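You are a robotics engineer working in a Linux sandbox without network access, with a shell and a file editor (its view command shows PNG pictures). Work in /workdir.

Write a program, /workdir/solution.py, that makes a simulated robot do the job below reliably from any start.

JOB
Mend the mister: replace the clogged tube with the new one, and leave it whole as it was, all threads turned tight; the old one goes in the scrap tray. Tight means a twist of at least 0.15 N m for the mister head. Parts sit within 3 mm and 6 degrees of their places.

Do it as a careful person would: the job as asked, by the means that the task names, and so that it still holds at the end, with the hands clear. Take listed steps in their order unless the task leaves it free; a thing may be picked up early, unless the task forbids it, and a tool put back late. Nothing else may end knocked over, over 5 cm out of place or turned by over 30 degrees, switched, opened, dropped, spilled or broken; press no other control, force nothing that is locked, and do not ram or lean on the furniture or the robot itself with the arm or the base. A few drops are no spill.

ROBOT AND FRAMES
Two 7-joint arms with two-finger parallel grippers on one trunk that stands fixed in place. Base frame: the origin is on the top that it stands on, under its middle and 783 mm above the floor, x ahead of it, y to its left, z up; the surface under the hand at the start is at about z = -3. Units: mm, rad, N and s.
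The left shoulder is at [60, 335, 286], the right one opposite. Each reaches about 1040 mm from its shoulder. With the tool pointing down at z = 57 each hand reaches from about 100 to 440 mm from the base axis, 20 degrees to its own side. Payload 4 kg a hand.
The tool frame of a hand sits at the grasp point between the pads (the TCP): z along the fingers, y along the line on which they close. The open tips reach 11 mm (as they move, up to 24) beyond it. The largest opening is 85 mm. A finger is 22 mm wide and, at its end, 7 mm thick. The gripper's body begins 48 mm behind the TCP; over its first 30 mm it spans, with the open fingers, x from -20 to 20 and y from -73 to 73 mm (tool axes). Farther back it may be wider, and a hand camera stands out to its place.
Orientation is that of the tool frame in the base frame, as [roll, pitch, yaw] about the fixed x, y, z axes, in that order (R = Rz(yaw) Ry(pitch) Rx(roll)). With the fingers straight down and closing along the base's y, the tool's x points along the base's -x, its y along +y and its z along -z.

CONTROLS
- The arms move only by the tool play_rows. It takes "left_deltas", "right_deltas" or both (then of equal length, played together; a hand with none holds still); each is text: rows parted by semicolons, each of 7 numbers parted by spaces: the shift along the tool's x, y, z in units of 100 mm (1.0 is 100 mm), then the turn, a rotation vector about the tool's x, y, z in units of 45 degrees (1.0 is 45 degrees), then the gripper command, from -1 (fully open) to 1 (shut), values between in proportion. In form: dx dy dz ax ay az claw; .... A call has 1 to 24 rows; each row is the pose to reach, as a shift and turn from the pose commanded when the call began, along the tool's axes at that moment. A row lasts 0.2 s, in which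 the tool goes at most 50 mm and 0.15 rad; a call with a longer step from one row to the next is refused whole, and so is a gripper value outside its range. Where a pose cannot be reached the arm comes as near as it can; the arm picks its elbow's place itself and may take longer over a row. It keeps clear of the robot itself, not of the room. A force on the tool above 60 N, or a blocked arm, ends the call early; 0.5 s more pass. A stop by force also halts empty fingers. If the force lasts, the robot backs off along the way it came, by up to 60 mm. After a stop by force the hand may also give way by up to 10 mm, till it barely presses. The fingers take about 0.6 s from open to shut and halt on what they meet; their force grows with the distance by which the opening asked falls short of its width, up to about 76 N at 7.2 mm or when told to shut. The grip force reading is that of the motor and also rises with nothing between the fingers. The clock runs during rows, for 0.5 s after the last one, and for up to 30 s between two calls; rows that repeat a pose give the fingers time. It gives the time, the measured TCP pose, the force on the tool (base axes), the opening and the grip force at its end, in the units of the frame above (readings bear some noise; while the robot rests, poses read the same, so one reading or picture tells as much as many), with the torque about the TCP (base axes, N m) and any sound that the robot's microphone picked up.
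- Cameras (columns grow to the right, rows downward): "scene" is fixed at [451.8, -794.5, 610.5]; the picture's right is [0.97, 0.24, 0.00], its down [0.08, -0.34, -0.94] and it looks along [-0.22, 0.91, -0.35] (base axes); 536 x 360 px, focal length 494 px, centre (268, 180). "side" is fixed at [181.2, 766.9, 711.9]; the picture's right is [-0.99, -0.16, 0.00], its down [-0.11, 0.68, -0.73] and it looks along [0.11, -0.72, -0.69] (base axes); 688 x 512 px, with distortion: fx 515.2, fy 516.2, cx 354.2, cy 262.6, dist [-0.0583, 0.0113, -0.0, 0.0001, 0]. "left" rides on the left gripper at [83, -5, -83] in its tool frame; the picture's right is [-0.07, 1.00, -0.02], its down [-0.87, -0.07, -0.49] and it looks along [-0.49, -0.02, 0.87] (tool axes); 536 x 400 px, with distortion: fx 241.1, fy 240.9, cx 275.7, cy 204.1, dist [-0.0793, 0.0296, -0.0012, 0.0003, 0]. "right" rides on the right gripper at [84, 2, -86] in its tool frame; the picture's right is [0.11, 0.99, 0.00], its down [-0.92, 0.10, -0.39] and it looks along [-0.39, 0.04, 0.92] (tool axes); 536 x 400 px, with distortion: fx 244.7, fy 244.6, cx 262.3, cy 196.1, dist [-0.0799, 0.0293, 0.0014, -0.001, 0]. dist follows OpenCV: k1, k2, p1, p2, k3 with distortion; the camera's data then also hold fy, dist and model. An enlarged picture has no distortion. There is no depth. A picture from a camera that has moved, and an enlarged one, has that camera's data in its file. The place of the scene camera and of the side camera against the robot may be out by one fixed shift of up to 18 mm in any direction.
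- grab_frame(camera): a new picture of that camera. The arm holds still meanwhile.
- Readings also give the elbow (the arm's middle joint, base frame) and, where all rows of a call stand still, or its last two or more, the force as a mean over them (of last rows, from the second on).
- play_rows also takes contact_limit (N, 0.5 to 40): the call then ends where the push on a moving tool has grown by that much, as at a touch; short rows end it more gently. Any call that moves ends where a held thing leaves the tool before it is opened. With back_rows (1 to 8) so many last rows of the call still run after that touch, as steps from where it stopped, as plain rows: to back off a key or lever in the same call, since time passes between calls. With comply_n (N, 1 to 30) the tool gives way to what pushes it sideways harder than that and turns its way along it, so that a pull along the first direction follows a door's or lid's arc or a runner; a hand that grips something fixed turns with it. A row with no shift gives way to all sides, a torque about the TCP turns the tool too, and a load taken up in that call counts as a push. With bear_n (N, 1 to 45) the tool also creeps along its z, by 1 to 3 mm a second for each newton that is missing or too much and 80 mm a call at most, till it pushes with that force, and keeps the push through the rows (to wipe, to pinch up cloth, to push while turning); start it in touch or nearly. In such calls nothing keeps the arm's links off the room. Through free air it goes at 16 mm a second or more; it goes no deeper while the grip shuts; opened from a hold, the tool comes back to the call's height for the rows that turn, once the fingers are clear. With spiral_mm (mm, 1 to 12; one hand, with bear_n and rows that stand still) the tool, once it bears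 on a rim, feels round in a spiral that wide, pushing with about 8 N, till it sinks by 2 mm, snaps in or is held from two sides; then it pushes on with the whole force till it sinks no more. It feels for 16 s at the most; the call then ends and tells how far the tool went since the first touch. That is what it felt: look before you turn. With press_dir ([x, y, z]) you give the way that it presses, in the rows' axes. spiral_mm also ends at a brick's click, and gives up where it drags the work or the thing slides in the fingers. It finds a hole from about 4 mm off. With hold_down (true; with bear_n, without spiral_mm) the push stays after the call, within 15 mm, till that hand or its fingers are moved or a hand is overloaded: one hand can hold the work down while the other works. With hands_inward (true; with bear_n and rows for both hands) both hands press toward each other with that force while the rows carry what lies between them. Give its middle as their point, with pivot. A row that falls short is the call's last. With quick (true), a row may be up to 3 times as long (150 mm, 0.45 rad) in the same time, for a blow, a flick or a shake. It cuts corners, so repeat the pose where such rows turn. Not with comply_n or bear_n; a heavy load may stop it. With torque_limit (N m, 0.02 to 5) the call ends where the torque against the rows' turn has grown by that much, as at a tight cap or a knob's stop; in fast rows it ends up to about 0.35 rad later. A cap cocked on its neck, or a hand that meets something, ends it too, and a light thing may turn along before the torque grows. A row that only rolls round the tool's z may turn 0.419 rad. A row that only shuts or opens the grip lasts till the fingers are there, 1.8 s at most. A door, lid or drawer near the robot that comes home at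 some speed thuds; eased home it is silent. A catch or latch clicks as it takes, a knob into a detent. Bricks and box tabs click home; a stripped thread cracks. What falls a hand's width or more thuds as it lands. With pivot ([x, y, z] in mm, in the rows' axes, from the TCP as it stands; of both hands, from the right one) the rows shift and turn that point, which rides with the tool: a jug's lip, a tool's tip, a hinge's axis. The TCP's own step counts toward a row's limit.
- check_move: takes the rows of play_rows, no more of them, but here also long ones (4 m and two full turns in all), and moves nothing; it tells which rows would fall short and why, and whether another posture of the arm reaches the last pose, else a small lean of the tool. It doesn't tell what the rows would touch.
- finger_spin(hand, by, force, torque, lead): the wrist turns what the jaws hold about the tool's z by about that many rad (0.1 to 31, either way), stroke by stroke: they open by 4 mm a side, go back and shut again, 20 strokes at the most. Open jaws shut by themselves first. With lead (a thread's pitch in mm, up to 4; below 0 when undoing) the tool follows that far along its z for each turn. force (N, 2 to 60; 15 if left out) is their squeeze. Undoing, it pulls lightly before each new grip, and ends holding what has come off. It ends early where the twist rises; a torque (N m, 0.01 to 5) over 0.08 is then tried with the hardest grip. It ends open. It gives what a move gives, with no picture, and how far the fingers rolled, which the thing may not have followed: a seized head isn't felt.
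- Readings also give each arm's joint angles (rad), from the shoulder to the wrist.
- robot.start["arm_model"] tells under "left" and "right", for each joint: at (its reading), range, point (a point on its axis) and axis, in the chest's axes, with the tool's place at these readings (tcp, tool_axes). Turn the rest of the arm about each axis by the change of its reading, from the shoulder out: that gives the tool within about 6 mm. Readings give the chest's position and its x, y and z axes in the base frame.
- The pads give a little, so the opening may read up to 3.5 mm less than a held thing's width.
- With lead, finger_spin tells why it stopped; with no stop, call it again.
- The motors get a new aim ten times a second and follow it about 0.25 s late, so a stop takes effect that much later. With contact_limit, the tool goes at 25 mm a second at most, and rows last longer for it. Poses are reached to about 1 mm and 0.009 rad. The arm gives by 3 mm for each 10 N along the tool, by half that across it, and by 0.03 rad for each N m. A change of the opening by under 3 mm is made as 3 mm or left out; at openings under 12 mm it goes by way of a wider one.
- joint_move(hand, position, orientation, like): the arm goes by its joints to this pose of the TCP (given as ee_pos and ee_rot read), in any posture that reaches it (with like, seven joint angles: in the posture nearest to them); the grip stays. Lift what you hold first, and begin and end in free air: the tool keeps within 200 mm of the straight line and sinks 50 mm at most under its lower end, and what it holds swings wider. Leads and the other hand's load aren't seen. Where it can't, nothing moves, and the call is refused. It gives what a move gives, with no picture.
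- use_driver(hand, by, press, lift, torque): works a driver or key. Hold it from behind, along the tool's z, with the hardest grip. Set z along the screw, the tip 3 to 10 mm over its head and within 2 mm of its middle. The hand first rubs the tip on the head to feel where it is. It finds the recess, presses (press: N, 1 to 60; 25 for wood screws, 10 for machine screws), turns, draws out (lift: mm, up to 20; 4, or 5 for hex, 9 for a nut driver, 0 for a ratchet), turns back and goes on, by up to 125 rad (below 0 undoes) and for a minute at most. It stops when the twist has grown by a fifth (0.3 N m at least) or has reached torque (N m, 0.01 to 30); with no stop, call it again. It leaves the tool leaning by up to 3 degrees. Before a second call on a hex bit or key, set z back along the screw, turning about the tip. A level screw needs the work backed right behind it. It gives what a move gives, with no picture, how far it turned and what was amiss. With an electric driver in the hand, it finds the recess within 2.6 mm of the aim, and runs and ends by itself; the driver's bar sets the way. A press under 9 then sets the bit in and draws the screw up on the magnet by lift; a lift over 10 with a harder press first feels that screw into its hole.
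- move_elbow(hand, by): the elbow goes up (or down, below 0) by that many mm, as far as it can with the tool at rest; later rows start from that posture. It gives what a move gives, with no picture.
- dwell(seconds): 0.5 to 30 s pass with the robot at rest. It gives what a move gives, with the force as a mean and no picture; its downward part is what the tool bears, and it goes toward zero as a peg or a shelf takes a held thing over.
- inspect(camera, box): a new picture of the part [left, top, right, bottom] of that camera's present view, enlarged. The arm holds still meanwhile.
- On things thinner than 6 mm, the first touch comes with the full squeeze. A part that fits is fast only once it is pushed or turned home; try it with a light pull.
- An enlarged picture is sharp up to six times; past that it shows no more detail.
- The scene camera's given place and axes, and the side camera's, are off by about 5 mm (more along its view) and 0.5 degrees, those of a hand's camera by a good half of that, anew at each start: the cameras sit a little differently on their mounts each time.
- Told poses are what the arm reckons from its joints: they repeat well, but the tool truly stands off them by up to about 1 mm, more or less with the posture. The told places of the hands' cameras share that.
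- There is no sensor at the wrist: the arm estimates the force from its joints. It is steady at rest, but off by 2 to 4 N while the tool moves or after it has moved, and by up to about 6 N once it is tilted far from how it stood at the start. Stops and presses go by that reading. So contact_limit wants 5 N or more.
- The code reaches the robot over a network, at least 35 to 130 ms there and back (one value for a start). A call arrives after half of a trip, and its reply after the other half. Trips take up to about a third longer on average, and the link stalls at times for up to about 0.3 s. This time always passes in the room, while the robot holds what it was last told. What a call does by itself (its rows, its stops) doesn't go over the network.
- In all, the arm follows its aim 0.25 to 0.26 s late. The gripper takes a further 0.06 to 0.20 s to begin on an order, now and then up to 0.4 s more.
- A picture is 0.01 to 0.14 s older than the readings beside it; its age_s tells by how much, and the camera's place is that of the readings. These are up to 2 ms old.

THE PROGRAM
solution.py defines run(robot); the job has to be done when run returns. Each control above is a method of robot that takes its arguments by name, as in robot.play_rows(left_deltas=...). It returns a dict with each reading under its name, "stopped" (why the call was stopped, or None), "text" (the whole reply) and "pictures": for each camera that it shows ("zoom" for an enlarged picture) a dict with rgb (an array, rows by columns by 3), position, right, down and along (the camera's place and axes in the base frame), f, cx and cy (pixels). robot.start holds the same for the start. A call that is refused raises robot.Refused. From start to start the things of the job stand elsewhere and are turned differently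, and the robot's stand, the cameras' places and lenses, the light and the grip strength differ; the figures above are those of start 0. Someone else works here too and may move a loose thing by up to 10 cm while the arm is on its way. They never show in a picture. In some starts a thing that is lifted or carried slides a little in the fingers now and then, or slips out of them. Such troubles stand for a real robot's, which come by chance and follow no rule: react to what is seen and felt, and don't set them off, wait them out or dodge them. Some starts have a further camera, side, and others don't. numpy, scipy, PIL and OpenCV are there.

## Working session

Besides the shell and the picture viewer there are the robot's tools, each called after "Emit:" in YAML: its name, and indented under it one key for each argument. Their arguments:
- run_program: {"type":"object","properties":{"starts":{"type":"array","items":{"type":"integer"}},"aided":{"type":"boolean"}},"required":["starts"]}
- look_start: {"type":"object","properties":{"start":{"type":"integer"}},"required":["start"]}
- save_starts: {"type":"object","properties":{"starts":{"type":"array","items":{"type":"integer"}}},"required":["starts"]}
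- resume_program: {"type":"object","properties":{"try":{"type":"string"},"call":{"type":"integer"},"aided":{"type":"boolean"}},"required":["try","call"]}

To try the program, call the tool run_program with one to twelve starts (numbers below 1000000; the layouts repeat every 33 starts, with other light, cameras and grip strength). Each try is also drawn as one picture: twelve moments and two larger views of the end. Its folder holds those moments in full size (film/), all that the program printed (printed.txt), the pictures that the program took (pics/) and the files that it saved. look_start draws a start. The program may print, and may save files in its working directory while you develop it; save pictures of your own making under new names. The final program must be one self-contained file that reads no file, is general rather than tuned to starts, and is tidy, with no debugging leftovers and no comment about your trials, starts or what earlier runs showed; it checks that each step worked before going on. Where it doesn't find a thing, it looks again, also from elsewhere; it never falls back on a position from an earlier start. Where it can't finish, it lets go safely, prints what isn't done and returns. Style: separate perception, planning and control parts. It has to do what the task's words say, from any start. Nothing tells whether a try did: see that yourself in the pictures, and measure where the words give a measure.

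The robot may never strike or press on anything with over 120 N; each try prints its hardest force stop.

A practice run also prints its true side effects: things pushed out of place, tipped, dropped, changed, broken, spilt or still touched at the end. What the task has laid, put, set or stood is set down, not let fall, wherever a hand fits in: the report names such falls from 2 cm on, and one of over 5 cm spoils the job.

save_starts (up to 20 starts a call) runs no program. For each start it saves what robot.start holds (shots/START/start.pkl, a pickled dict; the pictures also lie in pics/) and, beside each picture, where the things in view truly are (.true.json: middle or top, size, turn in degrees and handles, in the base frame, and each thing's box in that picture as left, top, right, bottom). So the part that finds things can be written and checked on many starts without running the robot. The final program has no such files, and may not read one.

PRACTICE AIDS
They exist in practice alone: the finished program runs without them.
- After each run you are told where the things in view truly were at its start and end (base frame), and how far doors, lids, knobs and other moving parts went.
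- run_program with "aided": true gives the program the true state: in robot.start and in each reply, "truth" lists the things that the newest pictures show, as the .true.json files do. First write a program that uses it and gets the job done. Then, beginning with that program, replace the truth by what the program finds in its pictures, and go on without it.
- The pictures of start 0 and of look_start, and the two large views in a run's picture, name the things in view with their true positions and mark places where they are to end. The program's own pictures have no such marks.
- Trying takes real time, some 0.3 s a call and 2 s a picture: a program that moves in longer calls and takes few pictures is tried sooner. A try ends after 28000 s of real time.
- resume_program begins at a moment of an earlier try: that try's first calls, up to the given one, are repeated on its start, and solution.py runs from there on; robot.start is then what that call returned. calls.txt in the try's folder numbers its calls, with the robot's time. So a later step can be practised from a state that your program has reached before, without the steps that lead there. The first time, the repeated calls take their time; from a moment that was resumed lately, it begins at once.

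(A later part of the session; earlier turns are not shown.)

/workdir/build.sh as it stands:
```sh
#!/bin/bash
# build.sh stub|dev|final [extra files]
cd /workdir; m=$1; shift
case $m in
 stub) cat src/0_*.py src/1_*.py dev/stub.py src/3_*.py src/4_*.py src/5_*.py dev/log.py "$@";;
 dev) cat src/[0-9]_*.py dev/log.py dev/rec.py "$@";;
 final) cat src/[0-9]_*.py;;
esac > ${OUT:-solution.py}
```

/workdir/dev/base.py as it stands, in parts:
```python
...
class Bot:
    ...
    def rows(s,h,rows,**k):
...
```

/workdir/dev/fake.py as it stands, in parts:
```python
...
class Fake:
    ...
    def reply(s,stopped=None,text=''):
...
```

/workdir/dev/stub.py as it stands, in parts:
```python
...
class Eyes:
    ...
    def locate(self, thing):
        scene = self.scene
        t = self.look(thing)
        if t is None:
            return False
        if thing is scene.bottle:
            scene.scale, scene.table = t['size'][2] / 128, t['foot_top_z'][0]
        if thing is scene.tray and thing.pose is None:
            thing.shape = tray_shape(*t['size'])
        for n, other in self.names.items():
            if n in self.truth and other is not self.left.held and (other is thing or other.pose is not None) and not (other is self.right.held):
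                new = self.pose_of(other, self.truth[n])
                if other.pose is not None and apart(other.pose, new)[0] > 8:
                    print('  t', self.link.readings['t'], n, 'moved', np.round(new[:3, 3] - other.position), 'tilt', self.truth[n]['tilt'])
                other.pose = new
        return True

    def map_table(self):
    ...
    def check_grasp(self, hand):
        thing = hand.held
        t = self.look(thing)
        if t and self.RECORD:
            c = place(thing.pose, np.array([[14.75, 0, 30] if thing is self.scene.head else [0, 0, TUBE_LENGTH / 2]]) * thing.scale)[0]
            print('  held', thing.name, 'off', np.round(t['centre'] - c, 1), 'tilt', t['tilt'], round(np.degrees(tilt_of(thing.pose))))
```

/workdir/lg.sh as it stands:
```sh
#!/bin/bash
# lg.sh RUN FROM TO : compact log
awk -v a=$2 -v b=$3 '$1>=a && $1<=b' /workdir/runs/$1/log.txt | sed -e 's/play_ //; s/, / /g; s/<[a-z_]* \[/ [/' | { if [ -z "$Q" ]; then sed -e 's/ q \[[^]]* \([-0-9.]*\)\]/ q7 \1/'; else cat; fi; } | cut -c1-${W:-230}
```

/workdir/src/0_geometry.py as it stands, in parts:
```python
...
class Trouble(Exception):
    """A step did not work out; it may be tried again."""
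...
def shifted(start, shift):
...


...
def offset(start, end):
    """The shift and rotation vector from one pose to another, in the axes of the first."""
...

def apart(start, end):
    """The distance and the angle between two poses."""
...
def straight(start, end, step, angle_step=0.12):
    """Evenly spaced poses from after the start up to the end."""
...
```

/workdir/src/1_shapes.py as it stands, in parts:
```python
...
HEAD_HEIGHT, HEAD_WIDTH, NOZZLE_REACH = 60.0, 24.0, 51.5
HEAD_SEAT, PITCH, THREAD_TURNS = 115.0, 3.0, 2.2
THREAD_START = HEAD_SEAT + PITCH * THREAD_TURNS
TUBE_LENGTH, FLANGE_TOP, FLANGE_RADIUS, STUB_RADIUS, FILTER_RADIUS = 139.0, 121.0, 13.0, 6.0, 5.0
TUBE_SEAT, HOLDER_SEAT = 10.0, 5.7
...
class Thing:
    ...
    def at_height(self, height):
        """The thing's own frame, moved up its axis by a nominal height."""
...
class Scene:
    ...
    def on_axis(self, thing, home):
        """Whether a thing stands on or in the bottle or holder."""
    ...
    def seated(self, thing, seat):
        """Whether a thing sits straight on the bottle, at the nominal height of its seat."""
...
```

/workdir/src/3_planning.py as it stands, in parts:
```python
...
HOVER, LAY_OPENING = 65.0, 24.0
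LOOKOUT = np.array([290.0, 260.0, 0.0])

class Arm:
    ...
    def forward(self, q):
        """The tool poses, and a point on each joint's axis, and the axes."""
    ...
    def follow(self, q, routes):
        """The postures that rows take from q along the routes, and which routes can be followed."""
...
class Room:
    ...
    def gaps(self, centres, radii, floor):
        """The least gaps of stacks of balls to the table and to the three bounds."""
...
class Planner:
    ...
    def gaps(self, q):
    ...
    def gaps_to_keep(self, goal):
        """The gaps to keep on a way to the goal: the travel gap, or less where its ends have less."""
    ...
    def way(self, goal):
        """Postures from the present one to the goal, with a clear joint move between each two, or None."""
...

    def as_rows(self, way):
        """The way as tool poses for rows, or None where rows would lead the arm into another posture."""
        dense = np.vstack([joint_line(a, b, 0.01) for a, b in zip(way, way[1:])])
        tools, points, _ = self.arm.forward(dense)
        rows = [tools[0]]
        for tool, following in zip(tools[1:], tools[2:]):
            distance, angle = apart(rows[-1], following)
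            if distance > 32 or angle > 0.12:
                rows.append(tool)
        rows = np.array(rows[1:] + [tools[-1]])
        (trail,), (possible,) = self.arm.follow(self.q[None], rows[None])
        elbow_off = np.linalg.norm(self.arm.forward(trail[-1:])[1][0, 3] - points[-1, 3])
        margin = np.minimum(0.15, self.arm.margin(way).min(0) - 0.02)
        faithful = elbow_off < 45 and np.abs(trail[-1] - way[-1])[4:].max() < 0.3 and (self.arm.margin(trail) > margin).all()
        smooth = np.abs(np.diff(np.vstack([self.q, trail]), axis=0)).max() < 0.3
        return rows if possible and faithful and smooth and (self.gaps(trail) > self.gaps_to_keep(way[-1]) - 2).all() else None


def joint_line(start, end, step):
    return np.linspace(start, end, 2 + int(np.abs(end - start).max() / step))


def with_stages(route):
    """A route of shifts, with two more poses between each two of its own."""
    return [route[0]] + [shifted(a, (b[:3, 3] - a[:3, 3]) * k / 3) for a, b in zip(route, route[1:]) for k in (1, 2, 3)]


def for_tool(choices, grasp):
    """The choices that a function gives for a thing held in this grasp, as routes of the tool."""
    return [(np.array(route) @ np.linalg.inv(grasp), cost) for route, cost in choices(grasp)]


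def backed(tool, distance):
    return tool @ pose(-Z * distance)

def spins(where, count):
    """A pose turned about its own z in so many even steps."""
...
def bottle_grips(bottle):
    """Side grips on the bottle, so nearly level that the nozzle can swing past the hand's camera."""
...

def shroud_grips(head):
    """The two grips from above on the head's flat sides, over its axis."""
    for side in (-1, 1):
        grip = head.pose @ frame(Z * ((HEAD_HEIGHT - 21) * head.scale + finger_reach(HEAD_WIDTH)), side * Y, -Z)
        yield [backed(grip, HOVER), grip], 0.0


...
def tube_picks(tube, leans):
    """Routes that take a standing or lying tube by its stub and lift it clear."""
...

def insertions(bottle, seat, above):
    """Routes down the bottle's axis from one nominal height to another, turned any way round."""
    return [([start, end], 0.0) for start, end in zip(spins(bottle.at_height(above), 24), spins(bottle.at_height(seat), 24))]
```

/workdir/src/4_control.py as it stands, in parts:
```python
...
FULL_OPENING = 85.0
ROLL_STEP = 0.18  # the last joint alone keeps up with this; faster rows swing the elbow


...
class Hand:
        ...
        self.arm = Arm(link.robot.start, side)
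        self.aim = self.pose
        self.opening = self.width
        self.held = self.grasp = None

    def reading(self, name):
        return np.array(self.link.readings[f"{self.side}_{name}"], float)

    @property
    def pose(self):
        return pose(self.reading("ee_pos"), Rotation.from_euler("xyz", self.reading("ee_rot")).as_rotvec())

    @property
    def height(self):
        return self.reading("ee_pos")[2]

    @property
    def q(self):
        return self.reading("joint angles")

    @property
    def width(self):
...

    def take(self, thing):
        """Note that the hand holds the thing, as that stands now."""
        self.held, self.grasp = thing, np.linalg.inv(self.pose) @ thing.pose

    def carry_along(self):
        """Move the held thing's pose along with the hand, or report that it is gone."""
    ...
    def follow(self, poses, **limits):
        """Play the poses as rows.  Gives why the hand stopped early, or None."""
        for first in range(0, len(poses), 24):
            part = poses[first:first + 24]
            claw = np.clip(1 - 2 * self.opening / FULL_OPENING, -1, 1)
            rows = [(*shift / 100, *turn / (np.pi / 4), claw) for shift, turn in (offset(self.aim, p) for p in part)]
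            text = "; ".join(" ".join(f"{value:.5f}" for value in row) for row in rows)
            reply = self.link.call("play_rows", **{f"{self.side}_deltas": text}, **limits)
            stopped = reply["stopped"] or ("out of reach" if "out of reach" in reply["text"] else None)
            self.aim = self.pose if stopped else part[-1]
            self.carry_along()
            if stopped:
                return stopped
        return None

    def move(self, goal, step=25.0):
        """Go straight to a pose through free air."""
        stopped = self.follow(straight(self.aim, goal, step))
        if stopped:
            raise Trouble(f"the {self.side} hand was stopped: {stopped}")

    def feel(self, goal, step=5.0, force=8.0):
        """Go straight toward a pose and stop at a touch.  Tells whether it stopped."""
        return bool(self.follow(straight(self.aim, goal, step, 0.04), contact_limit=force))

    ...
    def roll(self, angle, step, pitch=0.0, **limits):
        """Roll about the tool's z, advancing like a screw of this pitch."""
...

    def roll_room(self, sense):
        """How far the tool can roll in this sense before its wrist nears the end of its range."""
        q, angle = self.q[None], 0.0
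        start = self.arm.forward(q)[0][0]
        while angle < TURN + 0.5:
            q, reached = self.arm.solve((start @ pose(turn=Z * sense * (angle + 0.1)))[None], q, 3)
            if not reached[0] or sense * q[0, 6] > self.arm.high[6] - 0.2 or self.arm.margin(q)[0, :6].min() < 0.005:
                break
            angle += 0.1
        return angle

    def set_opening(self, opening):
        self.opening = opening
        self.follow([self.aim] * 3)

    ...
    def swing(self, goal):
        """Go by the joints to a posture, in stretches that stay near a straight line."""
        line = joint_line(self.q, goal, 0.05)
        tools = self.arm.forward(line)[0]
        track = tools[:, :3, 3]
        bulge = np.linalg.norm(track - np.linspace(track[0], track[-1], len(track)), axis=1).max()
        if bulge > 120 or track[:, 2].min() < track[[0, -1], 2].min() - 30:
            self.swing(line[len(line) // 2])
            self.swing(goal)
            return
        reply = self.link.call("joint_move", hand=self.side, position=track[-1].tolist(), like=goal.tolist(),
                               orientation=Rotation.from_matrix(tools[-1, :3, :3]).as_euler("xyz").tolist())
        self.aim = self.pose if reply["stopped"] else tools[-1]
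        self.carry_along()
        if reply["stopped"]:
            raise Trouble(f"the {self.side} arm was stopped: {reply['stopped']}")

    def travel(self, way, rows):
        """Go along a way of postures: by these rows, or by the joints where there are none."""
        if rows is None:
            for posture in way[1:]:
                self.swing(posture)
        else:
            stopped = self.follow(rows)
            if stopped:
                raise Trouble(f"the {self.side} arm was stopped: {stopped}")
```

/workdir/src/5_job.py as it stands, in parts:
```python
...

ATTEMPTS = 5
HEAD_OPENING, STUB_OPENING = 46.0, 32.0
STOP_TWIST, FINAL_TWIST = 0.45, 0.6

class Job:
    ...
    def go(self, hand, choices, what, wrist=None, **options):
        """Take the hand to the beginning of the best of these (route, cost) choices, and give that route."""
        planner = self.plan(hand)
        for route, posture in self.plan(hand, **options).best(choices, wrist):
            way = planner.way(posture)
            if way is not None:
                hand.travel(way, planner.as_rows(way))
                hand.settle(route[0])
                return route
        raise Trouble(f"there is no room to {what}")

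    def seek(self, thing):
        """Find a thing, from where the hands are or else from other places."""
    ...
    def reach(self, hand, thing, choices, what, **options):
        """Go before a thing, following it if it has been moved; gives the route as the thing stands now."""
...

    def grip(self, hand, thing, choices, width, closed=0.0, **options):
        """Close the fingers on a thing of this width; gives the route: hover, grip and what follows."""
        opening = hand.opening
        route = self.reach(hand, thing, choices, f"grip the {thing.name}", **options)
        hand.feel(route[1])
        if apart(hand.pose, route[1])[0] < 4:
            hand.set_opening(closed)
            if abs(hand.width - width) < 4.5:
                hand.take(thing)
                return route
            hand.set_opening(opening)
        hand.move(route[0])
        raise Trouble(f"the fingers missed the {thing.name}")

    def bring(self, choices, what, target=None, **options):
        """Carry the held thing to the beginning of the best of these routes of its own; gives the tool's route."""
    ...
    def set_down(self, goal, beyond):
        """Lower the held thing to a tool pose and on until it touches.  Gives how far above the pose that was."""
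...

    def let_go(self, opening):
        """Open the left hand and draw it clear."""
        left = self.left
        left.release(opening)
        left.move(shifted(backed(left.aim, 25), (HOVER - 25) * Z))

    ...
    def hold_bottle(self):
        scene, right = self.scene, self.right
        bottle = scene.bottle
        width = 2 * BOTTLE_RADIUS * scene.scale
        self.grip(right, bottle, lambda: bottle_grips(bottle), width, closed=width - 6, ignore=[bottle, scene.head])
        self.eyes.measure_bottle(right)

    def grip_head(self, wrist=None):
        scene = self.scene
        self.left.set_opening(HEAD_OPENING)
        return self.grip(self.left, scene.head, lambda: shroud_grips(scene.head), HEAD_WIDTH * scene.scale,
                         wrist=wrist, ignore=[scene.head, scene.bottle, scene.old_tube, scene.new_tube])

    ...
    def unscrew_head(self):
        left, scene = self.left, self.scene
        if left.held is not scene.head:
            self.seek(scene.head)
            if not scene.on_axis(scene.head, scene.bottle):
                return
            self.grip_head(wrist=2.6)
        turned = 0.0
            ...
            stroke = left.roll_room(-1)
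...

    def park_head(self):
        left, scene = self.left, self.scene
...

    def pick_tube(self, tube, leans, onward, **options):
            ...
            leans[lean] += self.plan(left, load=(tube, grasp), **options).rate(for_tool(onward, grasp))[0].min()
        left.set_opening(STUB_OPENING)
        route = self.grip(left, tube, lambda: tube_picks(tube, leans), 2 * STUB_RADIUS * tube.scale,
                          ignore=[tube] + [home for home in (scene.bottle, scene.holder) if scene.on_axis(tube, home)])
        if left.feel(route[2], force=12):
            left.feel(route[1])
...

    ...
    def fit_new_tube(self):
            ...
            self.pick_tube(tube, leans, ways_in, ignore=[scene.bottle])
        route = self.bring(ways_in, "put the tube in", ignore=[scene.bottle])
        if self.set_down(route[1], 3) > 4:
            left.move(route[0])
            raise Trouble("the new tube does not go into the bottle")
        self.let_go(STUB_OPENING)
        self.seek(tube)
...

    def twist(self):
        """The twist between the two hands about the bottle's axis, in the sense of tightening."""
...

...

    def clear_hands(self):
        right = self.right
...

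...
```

```bash
cd /workdir; sed -i "s/s\/play_ \/\/;/s\/play_ \/\/; s\/stopped in row \\\\([0-9]*\\\\) (\\\\w* hand): the \\\\(\\\\w*\\\\)[^[]*\/STOP\\\\1 \\\\2 \/; s\/\\\\[.hardest.*\/\/;/" lg.sh; cat lg.sh | tail -1 | cut -c1-200; n=$(grep -n "run_head_down" runs/013_start3/log.txt | head -1 | cut -d: -f2 | cut -d' ' -f1); Q=1 ./lg.sh 013_start3 $((n-3)) $((n+75)) | sed 's/ t [0-9.]* / /; s/<[a-z_<]*//; s/ L / /; s/ w [0-9.]*//' | cut -c1-135 | awk 'NR<28 || NR%3==0'
```

```text
awk -v a=$2 -v b=$3 '$1>=a && $1<=b' /workdir/runs/$1/log.txt | sed -e 's/play_ //; s/stopped in row \([0-9]*\) (\w* hand): the \(\w*\)[^[]*/STOP\1 \2 /; s/\[.hardest.*//; s/, / /g; s/<[a-z_]* \[/ [/'
150 move [1] [340.3 193.8 210.2] F [0.2 -0.1 -0.4] Mz 0.03 0.27 q [0.5 0.1 0.1 2.1 -0.0 1.0 -2.5]  
151 feel [7 8.0] [340.3 194.2 180.7] F [1.4 1.2 1.3] Mz 0.07 0.28 q [0.5 0.2 0.1 2.1 -0.0 0.8 -2.5]  
152 feel [9 6] [340.3 193.9 175.4] F [0.3 -0.6 2.1] Mz 0.03 0.27 q [0.5 0.2 0.1 2.1 -0.0 0.8 -2.5] STOP8 force ["stopped in row 8 (left
153 roll [24 0.45] [340.5 193.6 173.7] F [-0.4 -2.4 -0.8] Mz 0.09 0.13 q [0.1 0.2 -0.4 2.1 0.1 0.8 0.3]  
154 roll [23 0.45] [340.2 194.3 172.4] F [-1.1 -0.5 -1.2] Mz 0.05 0.27 q [-0.4 0.4 -1.1 2.1 0.5 0.9 2.8]  
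155 set_opening [3] [340.1 194.3 172.4] F [-0.2 0.4 -0.6] Mz 0.06 0.29 q [-0.4 0.4 -1.1 2.1 0.5 0.9 2.8]  
156 move [2] [340.4 193.8 204.7] F [0.0 -0.2 -0.3] Mz 0.01 0.28 q [-0.5 0.4 -1.3 2.0 0.5 1.0 2.8]  
157 roll [18] [340.2 194.4 204.5] F [0.9 -0.1 0.7] Mz -0.14 0.27 q [-0.0 0.2 -0.6 2.1 0.1 0.9 0.1]  
158 feel [7 8.0] [340.3 194.3 172.3] F [0.4 -1.4 1.1] Mz 0.05 0.29 q [-0.0 0.2 -0.5 2.1 0.2 0.8 0.0]  
159 set_opening [3] [340.1 194.2 172.7] F [-0.2 -1.5 1.1] Mz -0.03 0.33 q [-0.0 0.2 -0.5 2.1 0.2 0.8 0.0]  
160 roll [24 0.45] [340.5 193.7 171.1] F [2.3 -0.5 -0.3] Mz 0.14 0.33 q [-0.5 0.5 -1.3 2.1 0.6 1.0 2.5]  
161 roll [4 0.45] [340.7 193.8 174.3] F [0.7 0.3 -0.6] Mz 0.12 0.25 q [-0.5 0.5 -1.3 2.1 0.6 1.0 2.6] STOP3 arm ['the left upper arm le
162 roll [2] [340.8 194.0 174.6] F [0.8 0.6 -0.7] Mz 0.24 0.23 q [-0.5 0.5 -1.3 2.1 0.6 1.0 2.7]  
163 roll [2] [340.8 194.0 174.6] F [0.5 1.0 0.0] Mz 0.25 0.25 q [-0.5 0.5 -1.3 2.1 0.7 1.0 2.7]  
164 roll [2] [340.7 194.0 174.6] F [0.8 0.7 0.4] Mz 0.13 0.23 q [-0.5 0.6 -1.3 2.1 0.7 1.0 2.7]  
165 roll [2] [340.7 194.1 174.5] F [-0.2 0.2 0.8] Mz 0.04 0.23 q [-0.5 0.6 -1.4 2.1 0.7 1.0 2.7]  
166 roll [2] [340.8 194.0 174.5] F [0.6 -0.3 0.8] Mz 0.11 0.21 q [-0.5 0.6 -1.4 2.1 0.7 1.0 2.7]  
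167 roll [2] [340.8 194.0 174.5] F [-0.7 -0.5 -0.5] Mz 0.02 0.22 q [-0.5 0.6 -1.4 2.1 0.7 1.0 2.7]  
168 roll [2] [340.8 194.0 174.7] F [-0.3 -0.7 0.2] Mz 0.24 0.2 q [-0.5 0.6 -1.4 2.1 0.7 1.0 2.7]  ['the left upper arm leant on somethi
169 roll [2] [341.0 194.5 175.3] F [-0.5 -1.7 -1.8] Mz 0.19 0.22 q [-0.5 0.6 -1.4 2.1 0.7 1.0 2.8]  ['the left upper arm leant on somet
170 roll [2] [340.9 194.5 175.8] F [-2.6 -2.4 -3.0] Mz -0.02 0.2 q [-0.5 0.6 -1.4 2.1 0.7 1.0 2.8]  ['the left upper arm leant on somet
171 roll [2] [341.2 194.6 177.0] F [-2.5 -2.8 -4.7] Mz -0.02 0.17 q [-0.5 0.6 -1.4 2.1 0.7 1.0 2.8]  ['the left upper arm leant on some
172 set_opening [3] [341.2 195.0 176.8] F [0.9 -1.5 -0.8] Mz 0.0 0.17 q [-0.5 0.6 -1.4 2.1 0.7 1.0 2.8]  ['the left upper arm leant on 
173 move [2] [340.0 190.8 190.2] F [1.6 -0.5 -1.3] Mz 0.15 0.21 q [-0.5 0.6 -1.4 2.1 0.7 1.1 2.8] STOP2 arm ['the left upper arm leant 
178 set_opening [3] [340.0 190.9 190.3] F [1.5 -0.6 -1.3] Mz 0.15 0.22 q [-0.5 0.6 -1.4 2.1 0.7 1.1 2.8]  ['the left upper arm leant on
179 travel [24] [282.3 235.2 292.0] F [1.3 0.7 1.5] Mz 0.24 0.22 q [-0.1 0.1 -0.8 1.9 0.2 1.5 0.6]  ['the left upper arm leant on somet
180 travel [24] [306.4 210.6 242.4] F [0.1 -0.1 1.6] Mz 0.11 0.22 q [0.0 0.1 -0.5 2.0 0.1 1.2 -1.9]  
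183 move [1] [339.6 193.2 240.7] F [-0.3 0.1 0.2] Mz -0.11 0.2 q [0.1 0.1 -0.4 2.0 0.0 1.1 -2.8]  
190 feel [14 8.0] [340.1 194.3 174.2] F [0.8 -0.9 0.4] Mz 0.22 0.2 q [0.1 0.2 -0.4 2.1 0.1 0.8 -2.8]  
193 roll [24 0.45] [341.7 196.1 176.7] F [0.3 0.6 -5.1] Mz -0.06 0.35 q [-0.5 0.5 -1.3 2.1 0.7 1.0 0.4] STOP9 arm ['the left upper arm 
196 roll [2] [341.4 196.2 176.7] F [0.2 1.0 -1.1] Mz 0.16 0.47 q [-0.5 0.5 -1.4 2.1 0.7 1.0 0.5]  
199 roll [2] [341.4 196.1 176.7] F [0.5 1.1 -2.6] Mz -0.08 0.4 q [-0.5 0.6 -1.4 2.1 0.7 1.0 0.5]  
202 roll [2] [341.5 196.2 177.2] F [-0.2 -1.2 -1.7] Mz 0.04 0.4 q [-0.5 0.6 -1.4 2.1 0.7 1.0 0.6]  ['the left upper arm leant on someth
205 roll [2] [343.3 197.1 179.9] F [0.6 1.4 -1.9] Mz 0.23 0.32 q [-0.5 0.5 -1.4 2.1 0.7 1.0 0.7]  
208 roll [2] [343.1 196.9 179.7] F [0.5 1.2 -2.8] Mz 0.16 0.31 q [-0.5 0.5 -1.4 2.1 0.7 1.0 0.7]  
211 roll [2] [343.3 197.1 180.5] F [-0.5 1.4 -1.3] Mz 0.0 0.28 q [-0.5 0.6 -1.4 2.1 0.7 1.0 0.8]  ['the left upper arm leant on somethi
214 roll [2] [343.3 197.6 183.0] F [-2.2 -0.5 -5.5] Mz 0.17 0.3 q [-0.5 0.6 -1.4 2.1 0.7 1.1 0.8]  ['the left upper arm leant on someth
217 roll [2] [344.1 198.1 184.6] F [-2.5 -1.3 -6.3] Mz 0.0 0.19 q [-0.5 0.6 -1.4 2.1 0.7 1.1 0.9]  ['the left upper arm leant on someth
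220 roll [2] [344.4 198.9 187.3] F [-1.3 -4.1 -6.0] Mz 0.04 0.25 q [-0.5 0.6 -1.4 2.1 0.7 1.1 0.9]  ['the left upper arm leant on somet
223 roll [2] [345.5 199.8 189.2] F [-2.5 -3.0 -6.5] Mz -0.03 0.19 q [-0.5 0.6 -1.4 2.1 0.7 1.1 1.0]  ['the left upper arm leant on some
226 roll [18 0.45] [346.1 200.9 193.8] F [-0.5 -0.2 -5.7] Mz 0.08 0.07 q [-0.5 0.6 -1.5 2.1 0.7 1.1 1.0] STOP2 arm ['the left upper arm
```

```bash
cd /workdir && for s in 1 4 7 9 10; do echo == $s; ./lg.sh 013_start$s 100 300 | grep -E "set_down<(fit|screw)" | sed 's/ t [0-9.]* / /; s/feel<set_down<//; s/ Mz.* q7 [-0-9.]*//' | cut -c1-120 | head -8; done
```

```text
== 1
131 fit_new_tube [24 8.0] L [357.3 218.9 146.7] F [-0.2 2.0 2.9]  
132 fit_new_tube [8 6] L [357.9 218.7 144.4] F [-1.0 2.3 3.6] STOP7 force ["stopped in row 7 (left hand): the force on t
159 screw_head_on [6 8.0] L [357.8 218.2 171.0] F [-0.7 1.8 2.3]  
160 screw_head_on [9 6] L [358.0 217.9 166.3] F [-0.1 0.9 3.0] STOP8 force ["stopped in row 8 (left hand): the force on 
== 4
136 fit_new_tube [24 8.0] L [279.1 337.7 176.0] F [3.1 0.1 1.8]  
137 fit_new_tube [3 8.0] L [279.9 338.2 162.5] F [1.1 -0.3 4.8]  
138 fit_new_tube [8 6] L [280.5 338.2 162.1] F [1.1 0.9 3.0] STOP5 force ["stopped in row 5 (left hand): the force on th
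149 fit_new_tube [24 8.0] L [279.1 337.6 175.8] F [1.7 -0.7 -0.4]  
150 fit_new_tube [3 8.0] L [279.1 337.7 161.8] F [2.6 -0.9 1.2]  
151 fit_new_tube [8 6] L [279.6 337.4 158.3] F [2.9 -0.6 2.9] STOP7 force ["stopped in row 7 (left hand): the force on t
179 screw_head_on [7 8.0] L [279.2 337.2 194.3] F [2.1 -1.1 1.1] STOP7 force ["stopped in row 7 (left hand): the force o
189 screw_head_on [7 8.0] L [280.3 338.5 194.1] F [2.2 0.9 -0.9] STOP7 force ["stopped in row 7 (left hand): the force o
== 7
138 fit_new_tube [24 8.0] L [272.6 77.2 182.9] F [-2.1 0.5 -2.0]  
139 fit_new_tube [3 8.0] L [271.5 77.8 168.9] F [-1.4 -1.4 -0.9]  
140 fit_new_tube [8 6] L [272.4 76.7 167.5] F [-2.0 -1.5 -0.5] STOP5 force ["stopped in row 5 (left hand): the force on 
149 fit_new_tube [24 8.0] L [271.8 77.7 183.3] F [-1.9 -0.1 -1.8]  
150 fit_new_tube [3 8.0] L [271.9 78.1 168.5] F [-1.9 -1.1 -0.2]  
151 fit_new_tube [8 6] L [272.4 77.4 165.3] F [-1.0 -2.7 1.1] STOP8 force ["stopped in row 8 (left hand): the force on t
176 screw_head_on [7 8.0] L [271.6 78.1 199.4] F [-1.0 0.6 1.3]  
177 screw_head_on [9 6] L [271.8 77.7 198.7] F [-2.1 0.2 0.1] STOP4 force ["stopped in row 4 (left hand): the force on t
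== 9
122 fit_new_tube [24 8.0] L [327.9 150.3 156.9] F [0.5 -0.8 1.3]  
123 fit_new_tube [1 8.0] L [327.7 150.1 151.9] F [2.4 -0.1 1.6]  
124 fit_new_tube [8 6] L [327.9 149.9 147.3] F [2.2 1.2 1.2] STOP8 force ["stopped in row 8 (left hand): the force on th
150 screw_head_on [7 8.0] L [329.0 149.8 179.7] F [0.3 1.3 4.6]  
151 screw_head_on [9 6] L [329.0 149.6 179.6] F [0.5 1.7 2.3] STOP3 force ["stopped in row 3 (left hand): the force on t
160 screw_head_on [7 8.0] L [327.9 150.0 178.6] F [2.3 1.1 1.3]  
161 screw_head_on [9 6] L [328.1 149.7 173.1] F [1.1 -0.4 2.1] STOP8 force ["stopped in row 8 (left hand): the force on 
== 10
138 fit_new_tube [24 8.0] L [258.2 157.8 152.3] F [-0.1 -0.1 1.1]  
139 fit_new_tube [8 6] L [258.9 157.8 150.7] F [0.1 0.1 1.7] STOP5 force ["stopped in row 5 (left hand): the force on th
149 fit_new_tube [24 8.0] L [258.4 158.0 151.9] F [0.4 0.1 0.0]  
150 fit_new_tube [8 6] L [259.0 157.8 149.2] F [-0.8 0.1 1.4] STOP7 force ["stopped in row 7 (left hand): the force on t
177 fit_new_tube [24 8.0] L [257.6 158.4 151.4] F [1.0 1.9 0.5]  
178 fit_new_tube [8 6] L [257.8 158.1 145.6] F [0.2 1.2 0.3] STOP8 force ["stopped in row 8 (left hand): the force on th
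204 screw_head_on [6 8.0] L [258.0 158.5 176.7] F [-0.1 0.5 -0.2]  
205 screw_head_on [9 6] L [258.3 158.3 176.4] F [-0.1 1.0 0.0] STOP4 force ["stopped in row 4 (left hand): the force on 
```

```bash
cd /workdir && grep -h "force on the tool changed" runs/013_start1/log.txt | head -1 | sed 's/.*\] stopped/stopped/' | cut -c1-330; for s in 1 8 9 11; do echo == $s; ./lg.sh 013_start$s 100 300 | grep -E "roll<run_head" | sed 's/ t [0-9.]* / /; s/roll<run_head_down//; s/ L \[[0-9.]* [0-9.]* / z/; s/F \[[-0-9.]* [-0-9.]* /Fz /; s/ w .* q7 / q7 /; s/\[".*//' | tail -6 | cut -c1-90; done
python - <<'E'
p='/workdir/src/3_planning.py'; s=open(p).read()
i=s.index("def with_stages"); j=s.index("def for_tool")
s=s[:i]+'''def with_stages(route):
    """A route with two more poses between each two of its own."""
    legs = [(start, *offset(start, end)) for start, end in zip(route, route[1:])]
    return [route[0]] + [start @ pose(shift * k / 3, turn * k / 3) for start, shift, turn in legs for k in (1, 2, 3)]


def stroke(start, sense):
    """The further poses of half a turn about a pose's own z; none where the sense is 0."""
    return [start @ pose(turn=Z * sense * angle) for angle in (np.pi / 2, np.pi) if sense]


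'''+s[j:]
s=s.replace('''def shroud_grips(head):
    """The two grips from above on the head's flat sides, over its axis."""''','''def shroud_grips(head, sense):
    """The two grips from above on the head's flat sides, over its axis, and the stroke that is to follow."""''')
s=s.replace("        yield [backed(grip, HOVER), grip], 0.0","        yield [backed(grip, HOVER), grip, *stroke(grip, sense)], 0.0")
i=s.index("def insertions")
s=s[:i]+'''def insertions(bottle, seat, above, sense=0):
    """Routes down the bottle's axis from one nominal height to another, any way round, and the stroke that follows."""
    for start, end in zip(spins(bottle.at_height(above), 24), spins(bottle.at_height(seat), 24)):
        yield [start, end, *stroke(end, -sense)], 0.0

'''
open(p,'w').write(s)

p='/workdir/src/4_control.py'; s=open(p).read()
i=s.index("    def roll_room"); j=s.index("    def set_opening")
s=s[:i]+'''    def feel_round(self, force):
        """Bear down on a rim and feel round in a spiral until the held thing sinks in."""
        self.follow([self.aim] * 3, bear_n=force, spiral_mm=5, press_dir=(-self.aim[2, :3]).tolist())
        self.aim = self.pose

'''+s[j:]
s=s.replace('''            self.carry_along()
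            if stopped:
                return stopped
        return None
''','''            self.carry_along()
            if stopped and (not limits or "blocked" in stopped):
                raise Trouble(f"the {self.side} arm was stopped ({stopped})")
            if stopped:
                return True
        return False
''').replace('''"""Play the poses as rows.  Gives why the hand stopped early, or None."""''','''"""Play the poses as rows.  Tells whether one of the limits ended them early."""''')
s=s.replace('''        stopped = self.follow(straight(self.aim, goal, step))
        if stopped:
            raise Trouble(f"the {self.side} hand was stopped: {stopped}")
''','''        self.follow(straight(self.aim, goal, step))
''').replace("return bool(self.follow(straight(self.aim, goal, step, 0.04), contact_limit=force))","return self.follow(straight(self.aim, goal, step, 0.04), contact_limit=force)")
s=s.replace('''            stopped = self.follow(rows)
            if stopped:
                raise Trouble(f"the {self.side} arm was stopped: {stopped}")
''','''            self.follow(rows)
''').replace('''arm was stopped: {reply['stopped']}")''','''arm was stopped ({reply['stopped']})")''')
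open(p,'w').write(s)
E
```

```text
stopped in row 5 (left hand): the force on the tool changed by as much as was asked; the commanded pose now lies on the row's line, as far along as the tool got ["stopped in row 5 (left hand): the force on the tool changed by as much as was asked; the commanded pose now lies on the row's line, as far along as the tool got"]
== 1
176 <screw_head_on [20 0.45] z160.5] Fz 3.3] Mz 0.08 0.45 q7 2.8  
182 <screw_head_on [24 0.45] z159.7] Fz 1.9] Mz -0.02 0.38 q7 1.1  
183 <screw_head_on [24 0.45] z159.2] Fz 1.5] Mz -0.06 0.43 q7 1.8  
184 <screw_head_on [24 0.45] z159.3] Fz 2.2] Mz 0.08 0.32 q7 2.1 STOP13 torque ['stopped i
185 <screw_head_on [2] z159.3] Fz 2.0] Mz 0.45 -0.1 q7 2.1  
186 <screw_head_on [2] z159.3] Fz 1.7] Mz 0.62 -0.26 q7 2.1  
== 8
196 <screw_head_on [20 0.45] z165.4] Fz -2.7] Mz -0.03 -0.41 q7 2.2  
197 <screw_head_on [20 0.45] z165.1] Fz 1.7] Mz -0.05 -0.35 q7 2.8  
203 <screw_head_on [24 0.45] z164.7] Fz -0.4] Mz 0.01 -0.36 q7 0.6 STOP21 torque ['stopped
204 <screw_head_on [2] z164.6] Fz -1.3] Mz 0.15 -0.43 q7 0.6  
205 <screw_head_on [2] z164.6] Fz -1.5] Mz 0.31 -0.8 q7 0.6  
206 <screw_head_on [2] z164.6] Fz -2.5] Mz 0.59 -1.14 q7 0.6  
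== 9
177 <screw_head_on [23 0.45] z167.5] Fz 1.1] Mz 0.03 -0.33 q7 2.9  
183 <screw_head_on [24 0.45] z166.8] Fz 1.2] Mz 0.06 -0.32 q7 0.8  
184 <screw_head_on [24 0.45] z166.8] Fz 2.4] Mz -0.12 -0.17 q7 1.3 STOP17 torque ['stopped
185 <screw_head_on [2] z166.8] Fz 1.3] Mz 0.13 -0.38 q7 1.3  
186 <screw_head_on [2] z166.8] Fz 1.4] Mz 0.41 -0.88 q7 1.3  
187 <screw_head_on [2] z166.9] Fz 1.4] Mz 0.68 -1.2 q7 1.4  
== 11
201 <screw_head_on [20 0.45] z170.2] Fz -0.5] Mz 0.02 -0.44 q7 2.8  
207 <screw_head_on [24 0.45] z169.5] Fz -2.3] Mz 0.02 -0.63 q7 1.0  
208 <screw_head_on [24 0.45] z169.4] Fz -0.9] Mz 0.03 -0.46 q7 1.5 STOP20 torque ['stopped
209 <screw_head_on [2] z169.4] Fz -0.9] Mz 0.58 -0.99 q7 1.5  
210 <screw_head_on [2] z169.3] Fz -0.2] Mz 0.62 -1.2 q7 1.5  
211 <screw_head_on [2] z169.4] Fz -0.5] Mz 0.92 -1.22 q7 1.5  
```

```bash
cd /workdir && python - <<'E'
p='/workdir/src/5_job.py'; s=open(p).read()
i=s.index("    def grip_head(self"); j=s.index("    def park_head")
s=s[:i]+'''    def grip_head(self, sense, look=True):
        """Grip the head from above, ready for half a turn in this sense (1 tightens, -1 undoes, 0 for none)."""
        left, scene = self.left, self.scene
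        if left.held:
            self.let_go(HEAD_OPENING)
        return self.grip(left, scene.head, partial(shroud_grips, scene.head, sense), HEAD_OPENING, HEAD_WIDTH * scene.scale,
                         look=look, ignore=[scene.head, scene.bottle])

    def unscrew_head(self):
        """Undo the head by half turns until a light pull lifts it off."""
        left = self.left
        for count in range(MOST_STROKES):
            self.grip_head(-1, look=count == 0)
            left.roll(-np.pi, ROLL_STEP, PITCH * self.scene.scale)
            seat = left.aim
            if count and not left.feel(backed(seat, 9), step=1.5, force=6) and not left.feel(backed(seat, 50)):
                return
            left.move(seat)
        raise Trouble("the mister head does not come off")

'''+s[j:]
s=s.replace('''        if left.held is not scene.head:
            self.unscrew_head()
        if left.held is scene.head:''','''        if not left.held:
            self.seek(scene.head)
        if scene.on_axis(scene.head, scene.bottle):
            self.unscrew_head()
        if left.held:''')
i=s.index("    def grip(self, hand"); j=s.index("        hand.feel(route[1])")
s=s[:i]+'''    def grip(self, hand, thing, choices, opening, width, closed=0.0, look=True, **options):
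        """Close the fingers on a thing of this width; gives the route: hover, grip and what follows."""
        what = f"grip the {thing.name}"
        hand.set_opening(opening)
        route = self.reach(hand, thing, choices, what, **options) if look else self.go(hand, choices(), what, **options)
'''+s[j:]
s=s.replace("self.grip(right, bottle, lambda: bottle_grips(bottle), width, closed=width - 6, ignore=[bottle, scene.head])","self.grip(right, bottle, partial(bottle_grips, bottle), FULL_OPENING, width, width - 6, ignore=[bottle, scene.head])")
s=s.replace('''        left.set_opening(STUB_OPENING)
        route = self.grip(left, tube, lambda: tube_picks(tube, leans), 2 * STUB_RADIUS * tube.scale,''','''        route = self.grip(left, tube, partial(tube_picks, tube, leans), STUB_OPENING, 2 * STUB_RADIUS * tube.scale,''')
s=s.replace('''        if left.feel(route[2], force=12):''','''        if left.feel(shifted(route[1], 16 * Z), step=2, force=FIT_FORCE) or left.feel(route[2], force=12):''')
s=s.replace('''        route = self.bring(ways_in, "put the tube in", ignore=[scene.bottle])
        if self.set_down(route[1], 3) > 4:
            left.move(route[0])
            raise Trouble("the new tube does not go into the bottle")
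''','''        route = self.bring(ways_in, "put the tube in", scene.bottle, ignore=[scene.bottle])
        self.put_in(route, 9, "the new tube does not go into the bottle")
        left.feel(shifted(left.aim, (route[1][2, 3] - 9 - left.height) * Z), step=1.2, force=FIT_FORCE)
        left.move(shifted(left.aim, (left.height - left.aim[2, 3]) * Z))
''')
s=s.replace('''    def let_go(self''','''    def put_in(self, route, slack, complaint):
        """Lower the held thing into or over the neck, feeling for the way if it stops more than `slack` too high."""
        left = self.left
        if slack < self.set_down(route[1], 4) < 25:
            left.feel_round(10)
        if left.height - route[1][2, 3] > slack:
            left.move(route[0])
            raise Trouble(complaint)

    def let_go(self''')
i=s.index("    def twist(self)"); j=s.index("    def clear_hands")
s=s[:i]+'''    def tighten_by_half_a_turn(self, quick):
        """Turn the held head in.  Tells whether it came tight: then the twist has been built up to its final value."""
        left = self.left
        slack = max(left.twist, 0)
        for angle in [np.pi] if quick else [np.pi / 3] * 3:
            stopped = left.roll(angle, angle / 23, PITCH * self.scene.scale, torque_limit=STOP_TWIST)
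            if stopped or left.twist - slack > STOP_TWIST:
                for _ in range(10):
                    if left.twist - slack > FINAL_TWIST:
                        return True
                    left.roll(0.02, 0.015)
                break
        return False

    def screw_head_on(self):
        left, scene = self.left, self.scene
        head, bottle = scene.head, scene.bottle
        if not left.held:
            self.seek(head)
        fresh = not scene.on_axis(head, bottle)
        if fresh:
            if not left.held:
                left.move(self.grip_head(0)[0])
            route = self.bring(lambda grasp: insertions(bottle, THREAD_START, TUBE_SEAT + TUBE_LENGTH + 10, sense=1),
                               "put the head on", bottle, ignore=[bottle, scene.new_tube])
            self.put_in(route, 3.2, "the mister head does not go onto the neck")
        for count in range(MOST_STROKES):
            if count or not fresh:
                self.grip_head(1, look=count == 0)
            if self.tighten_by_half_a_turn(quick=fresh and count < 3):
                break
        else:
            raise Trouble("the mister head does not come tight")
        self.let_go(HEAD_OPENING)
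        self.seek(head)
        if not scene.seated(head, HEAD_SEAT):
            self.unscrew_head()
            raise Trouble("the mister head came tight before it was home")

'''+s[j:]
s=s.replace("ATTEMPTS = 5\n","ATTEMPTS, MOST_STROKES = 5, 8\nFIT_FORCE = 40.0\n").replace("STOP_TWIST, FINAL_TWIST = 0.45, 0.6","STOP_TWIST, FINAL_TWIST = 0.4, 0.5")
open(p,'w').write(s)
p='/workdir/src/4_control.py'; s=open(p).read()
s=s.replace('''    def take(self''','''    @property
    def twist(self):
        """The moment on the tool about the upright: above 0 where it is turning something in from above."""
        return self.reading("moment")[2]

    def take(self''')
s=s.replace('''        self.opening = opening
        self.follow([self.aim] * 3)''','''        if abs(opening - self.opening) > 1:
            self.opening = opening
            self.follow([self.aim] * 3)''')
open(p,'w').write(s)
E
python dev/fake.py "range(33)" 2>&1 | tail
```

```text
33 runs 3 with trouble 0 failed
9 None ok t=331 cpu=7 swings=10 leans=[38, 0] drop=16 Trying to take the head off: the left arm was stopped (out of reach).
15 None ok t=332 cpu=6 swings=5 leans=[-38, 0] drop=22 Trying to take the head off: the left arm was stopped (out of reach).
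17 None ok t=332 cpu=6 swings=10 leans=[50, 0] drop=16 Trying to take the head off: the left arm was stopped (out of reach).
t [325.  334.  351.6 367. ]; cpu [6. 6. 7. 8.]; swings [ 4.  7. 10. 16.]; drop [10. 16. 23. 29.]; Counter({'[38,': 20, '[50,': 8, '[65,': 2, '[-50,': 1, '[-65,': 1, '[-38,': 1})
```

```bash
cd /workdir && python - <<'E'
p='/workdir/src/3_planning.py'; s=open(p).read()
i=s.index("    def as_rows"); j=s.index("def joint_line")
s=s[:i]+'''    def as_rows(self, way, route):
        """The way as tool poses for rows, or None where rows would leave the arm worse placed for the route."""
        dense = np.vstack([joint_line(a, b, 0.01) for a, b in zip(way, way[1:])])
        tools = self.arm.forward(dense)[0]
        rows = [tools[0]]
        for tool, following in zip(tools[1:], tools[2:]):
            distance, angle = apart(rows[-1], following)
            if distance > 32 or angle > 0.12:
                rows.append(tool)
        rows = np.array(rows[1:] + [tools[-1]])
        (trail,), (possible,) = self.arm.follow(self.q[None], rows[None])
        ends = np.array([way[-1], trail[-1]])
        (meant, onward), _ = self.arm.follow(ends, np.array([with_stages(route)] * 2))
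        margin = np.minimum(0.2, self.arm.margin(np.vstack([way, meant])).min(0) - 0.02)
        roomy = (self.arm.margin(np.vstack([trail, onward])) > margin).all()
        alike = np.linalg.norm(np.diff(self.arm.forward(ends)[1][:, 3], axis=0)) < 30
        smooth = np.abs(np.diff(np.vstack([self.q, trail]), axis=0)).max() < ROW_JOINT_STEP
        clear = (self.gaps(trail) > self.gaps_to_keep(way[-1]) - 2).all()
        return rows if possible and roomy and alike and smooth and clear else None


'''+s[j:]
s=s.replace("LOOKOUT = np","ROW_JOINT_STEP = 0.18  # a joint keeps up with this much in a row; beyond it the elbow swings out instead\nLOOKOUT = np")
open(p,'w').write(s)
p='/workdir/src/4_control.py'; s=open(p).read()
s=s.replace("ROLL_STEP = 0.18  # the last joint alone keeps up with this; faster rows swing the elbow\n","")
open(p,'w').write(s)
p='/workdir/src/5_job.py'; s=open(p).read()
s=s.replace("planner.as_rows(way)","planner.as_rows(way, route)").replace("ROLL_STEP","ROW_JOINT_STEP")
open(p,'w').write(s)
p='/workdir/dev/stub.py'; s=open(p).read()
s=s.replace("apart(other.pose, new)[0] > 8:","apart(other.pose, new)[0] > 22:")
s=s.replace("            print('  held',","            if np.linalg.norm(t['centre'] - c) > 3.5: print('  held',")
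s=s.replace(" and not (other is self.right.held):",":")
s=s.replace("                other.pose = new\n","                other.pose = new\n                if other is self.right.held: self.right.take(other)\n")
open(p,'w').write(s)
E
python dev/fake.py "range(33)" 2>&1 | tail; ./build.sh stub
```

```text
33 runs 0 with trouble 0 failed
t [327.  340.  352.8 368. ]; cpu [6. 6. 7. 9.]; swings [ 6. 10. 14. 17.]; drop [10. 16. 23. 29.]; Counter({'[38,': 20, '[50,': 8, '[65,': 2, '[-50,': 1, '[-65,': 1, '[-38,': 1})
```

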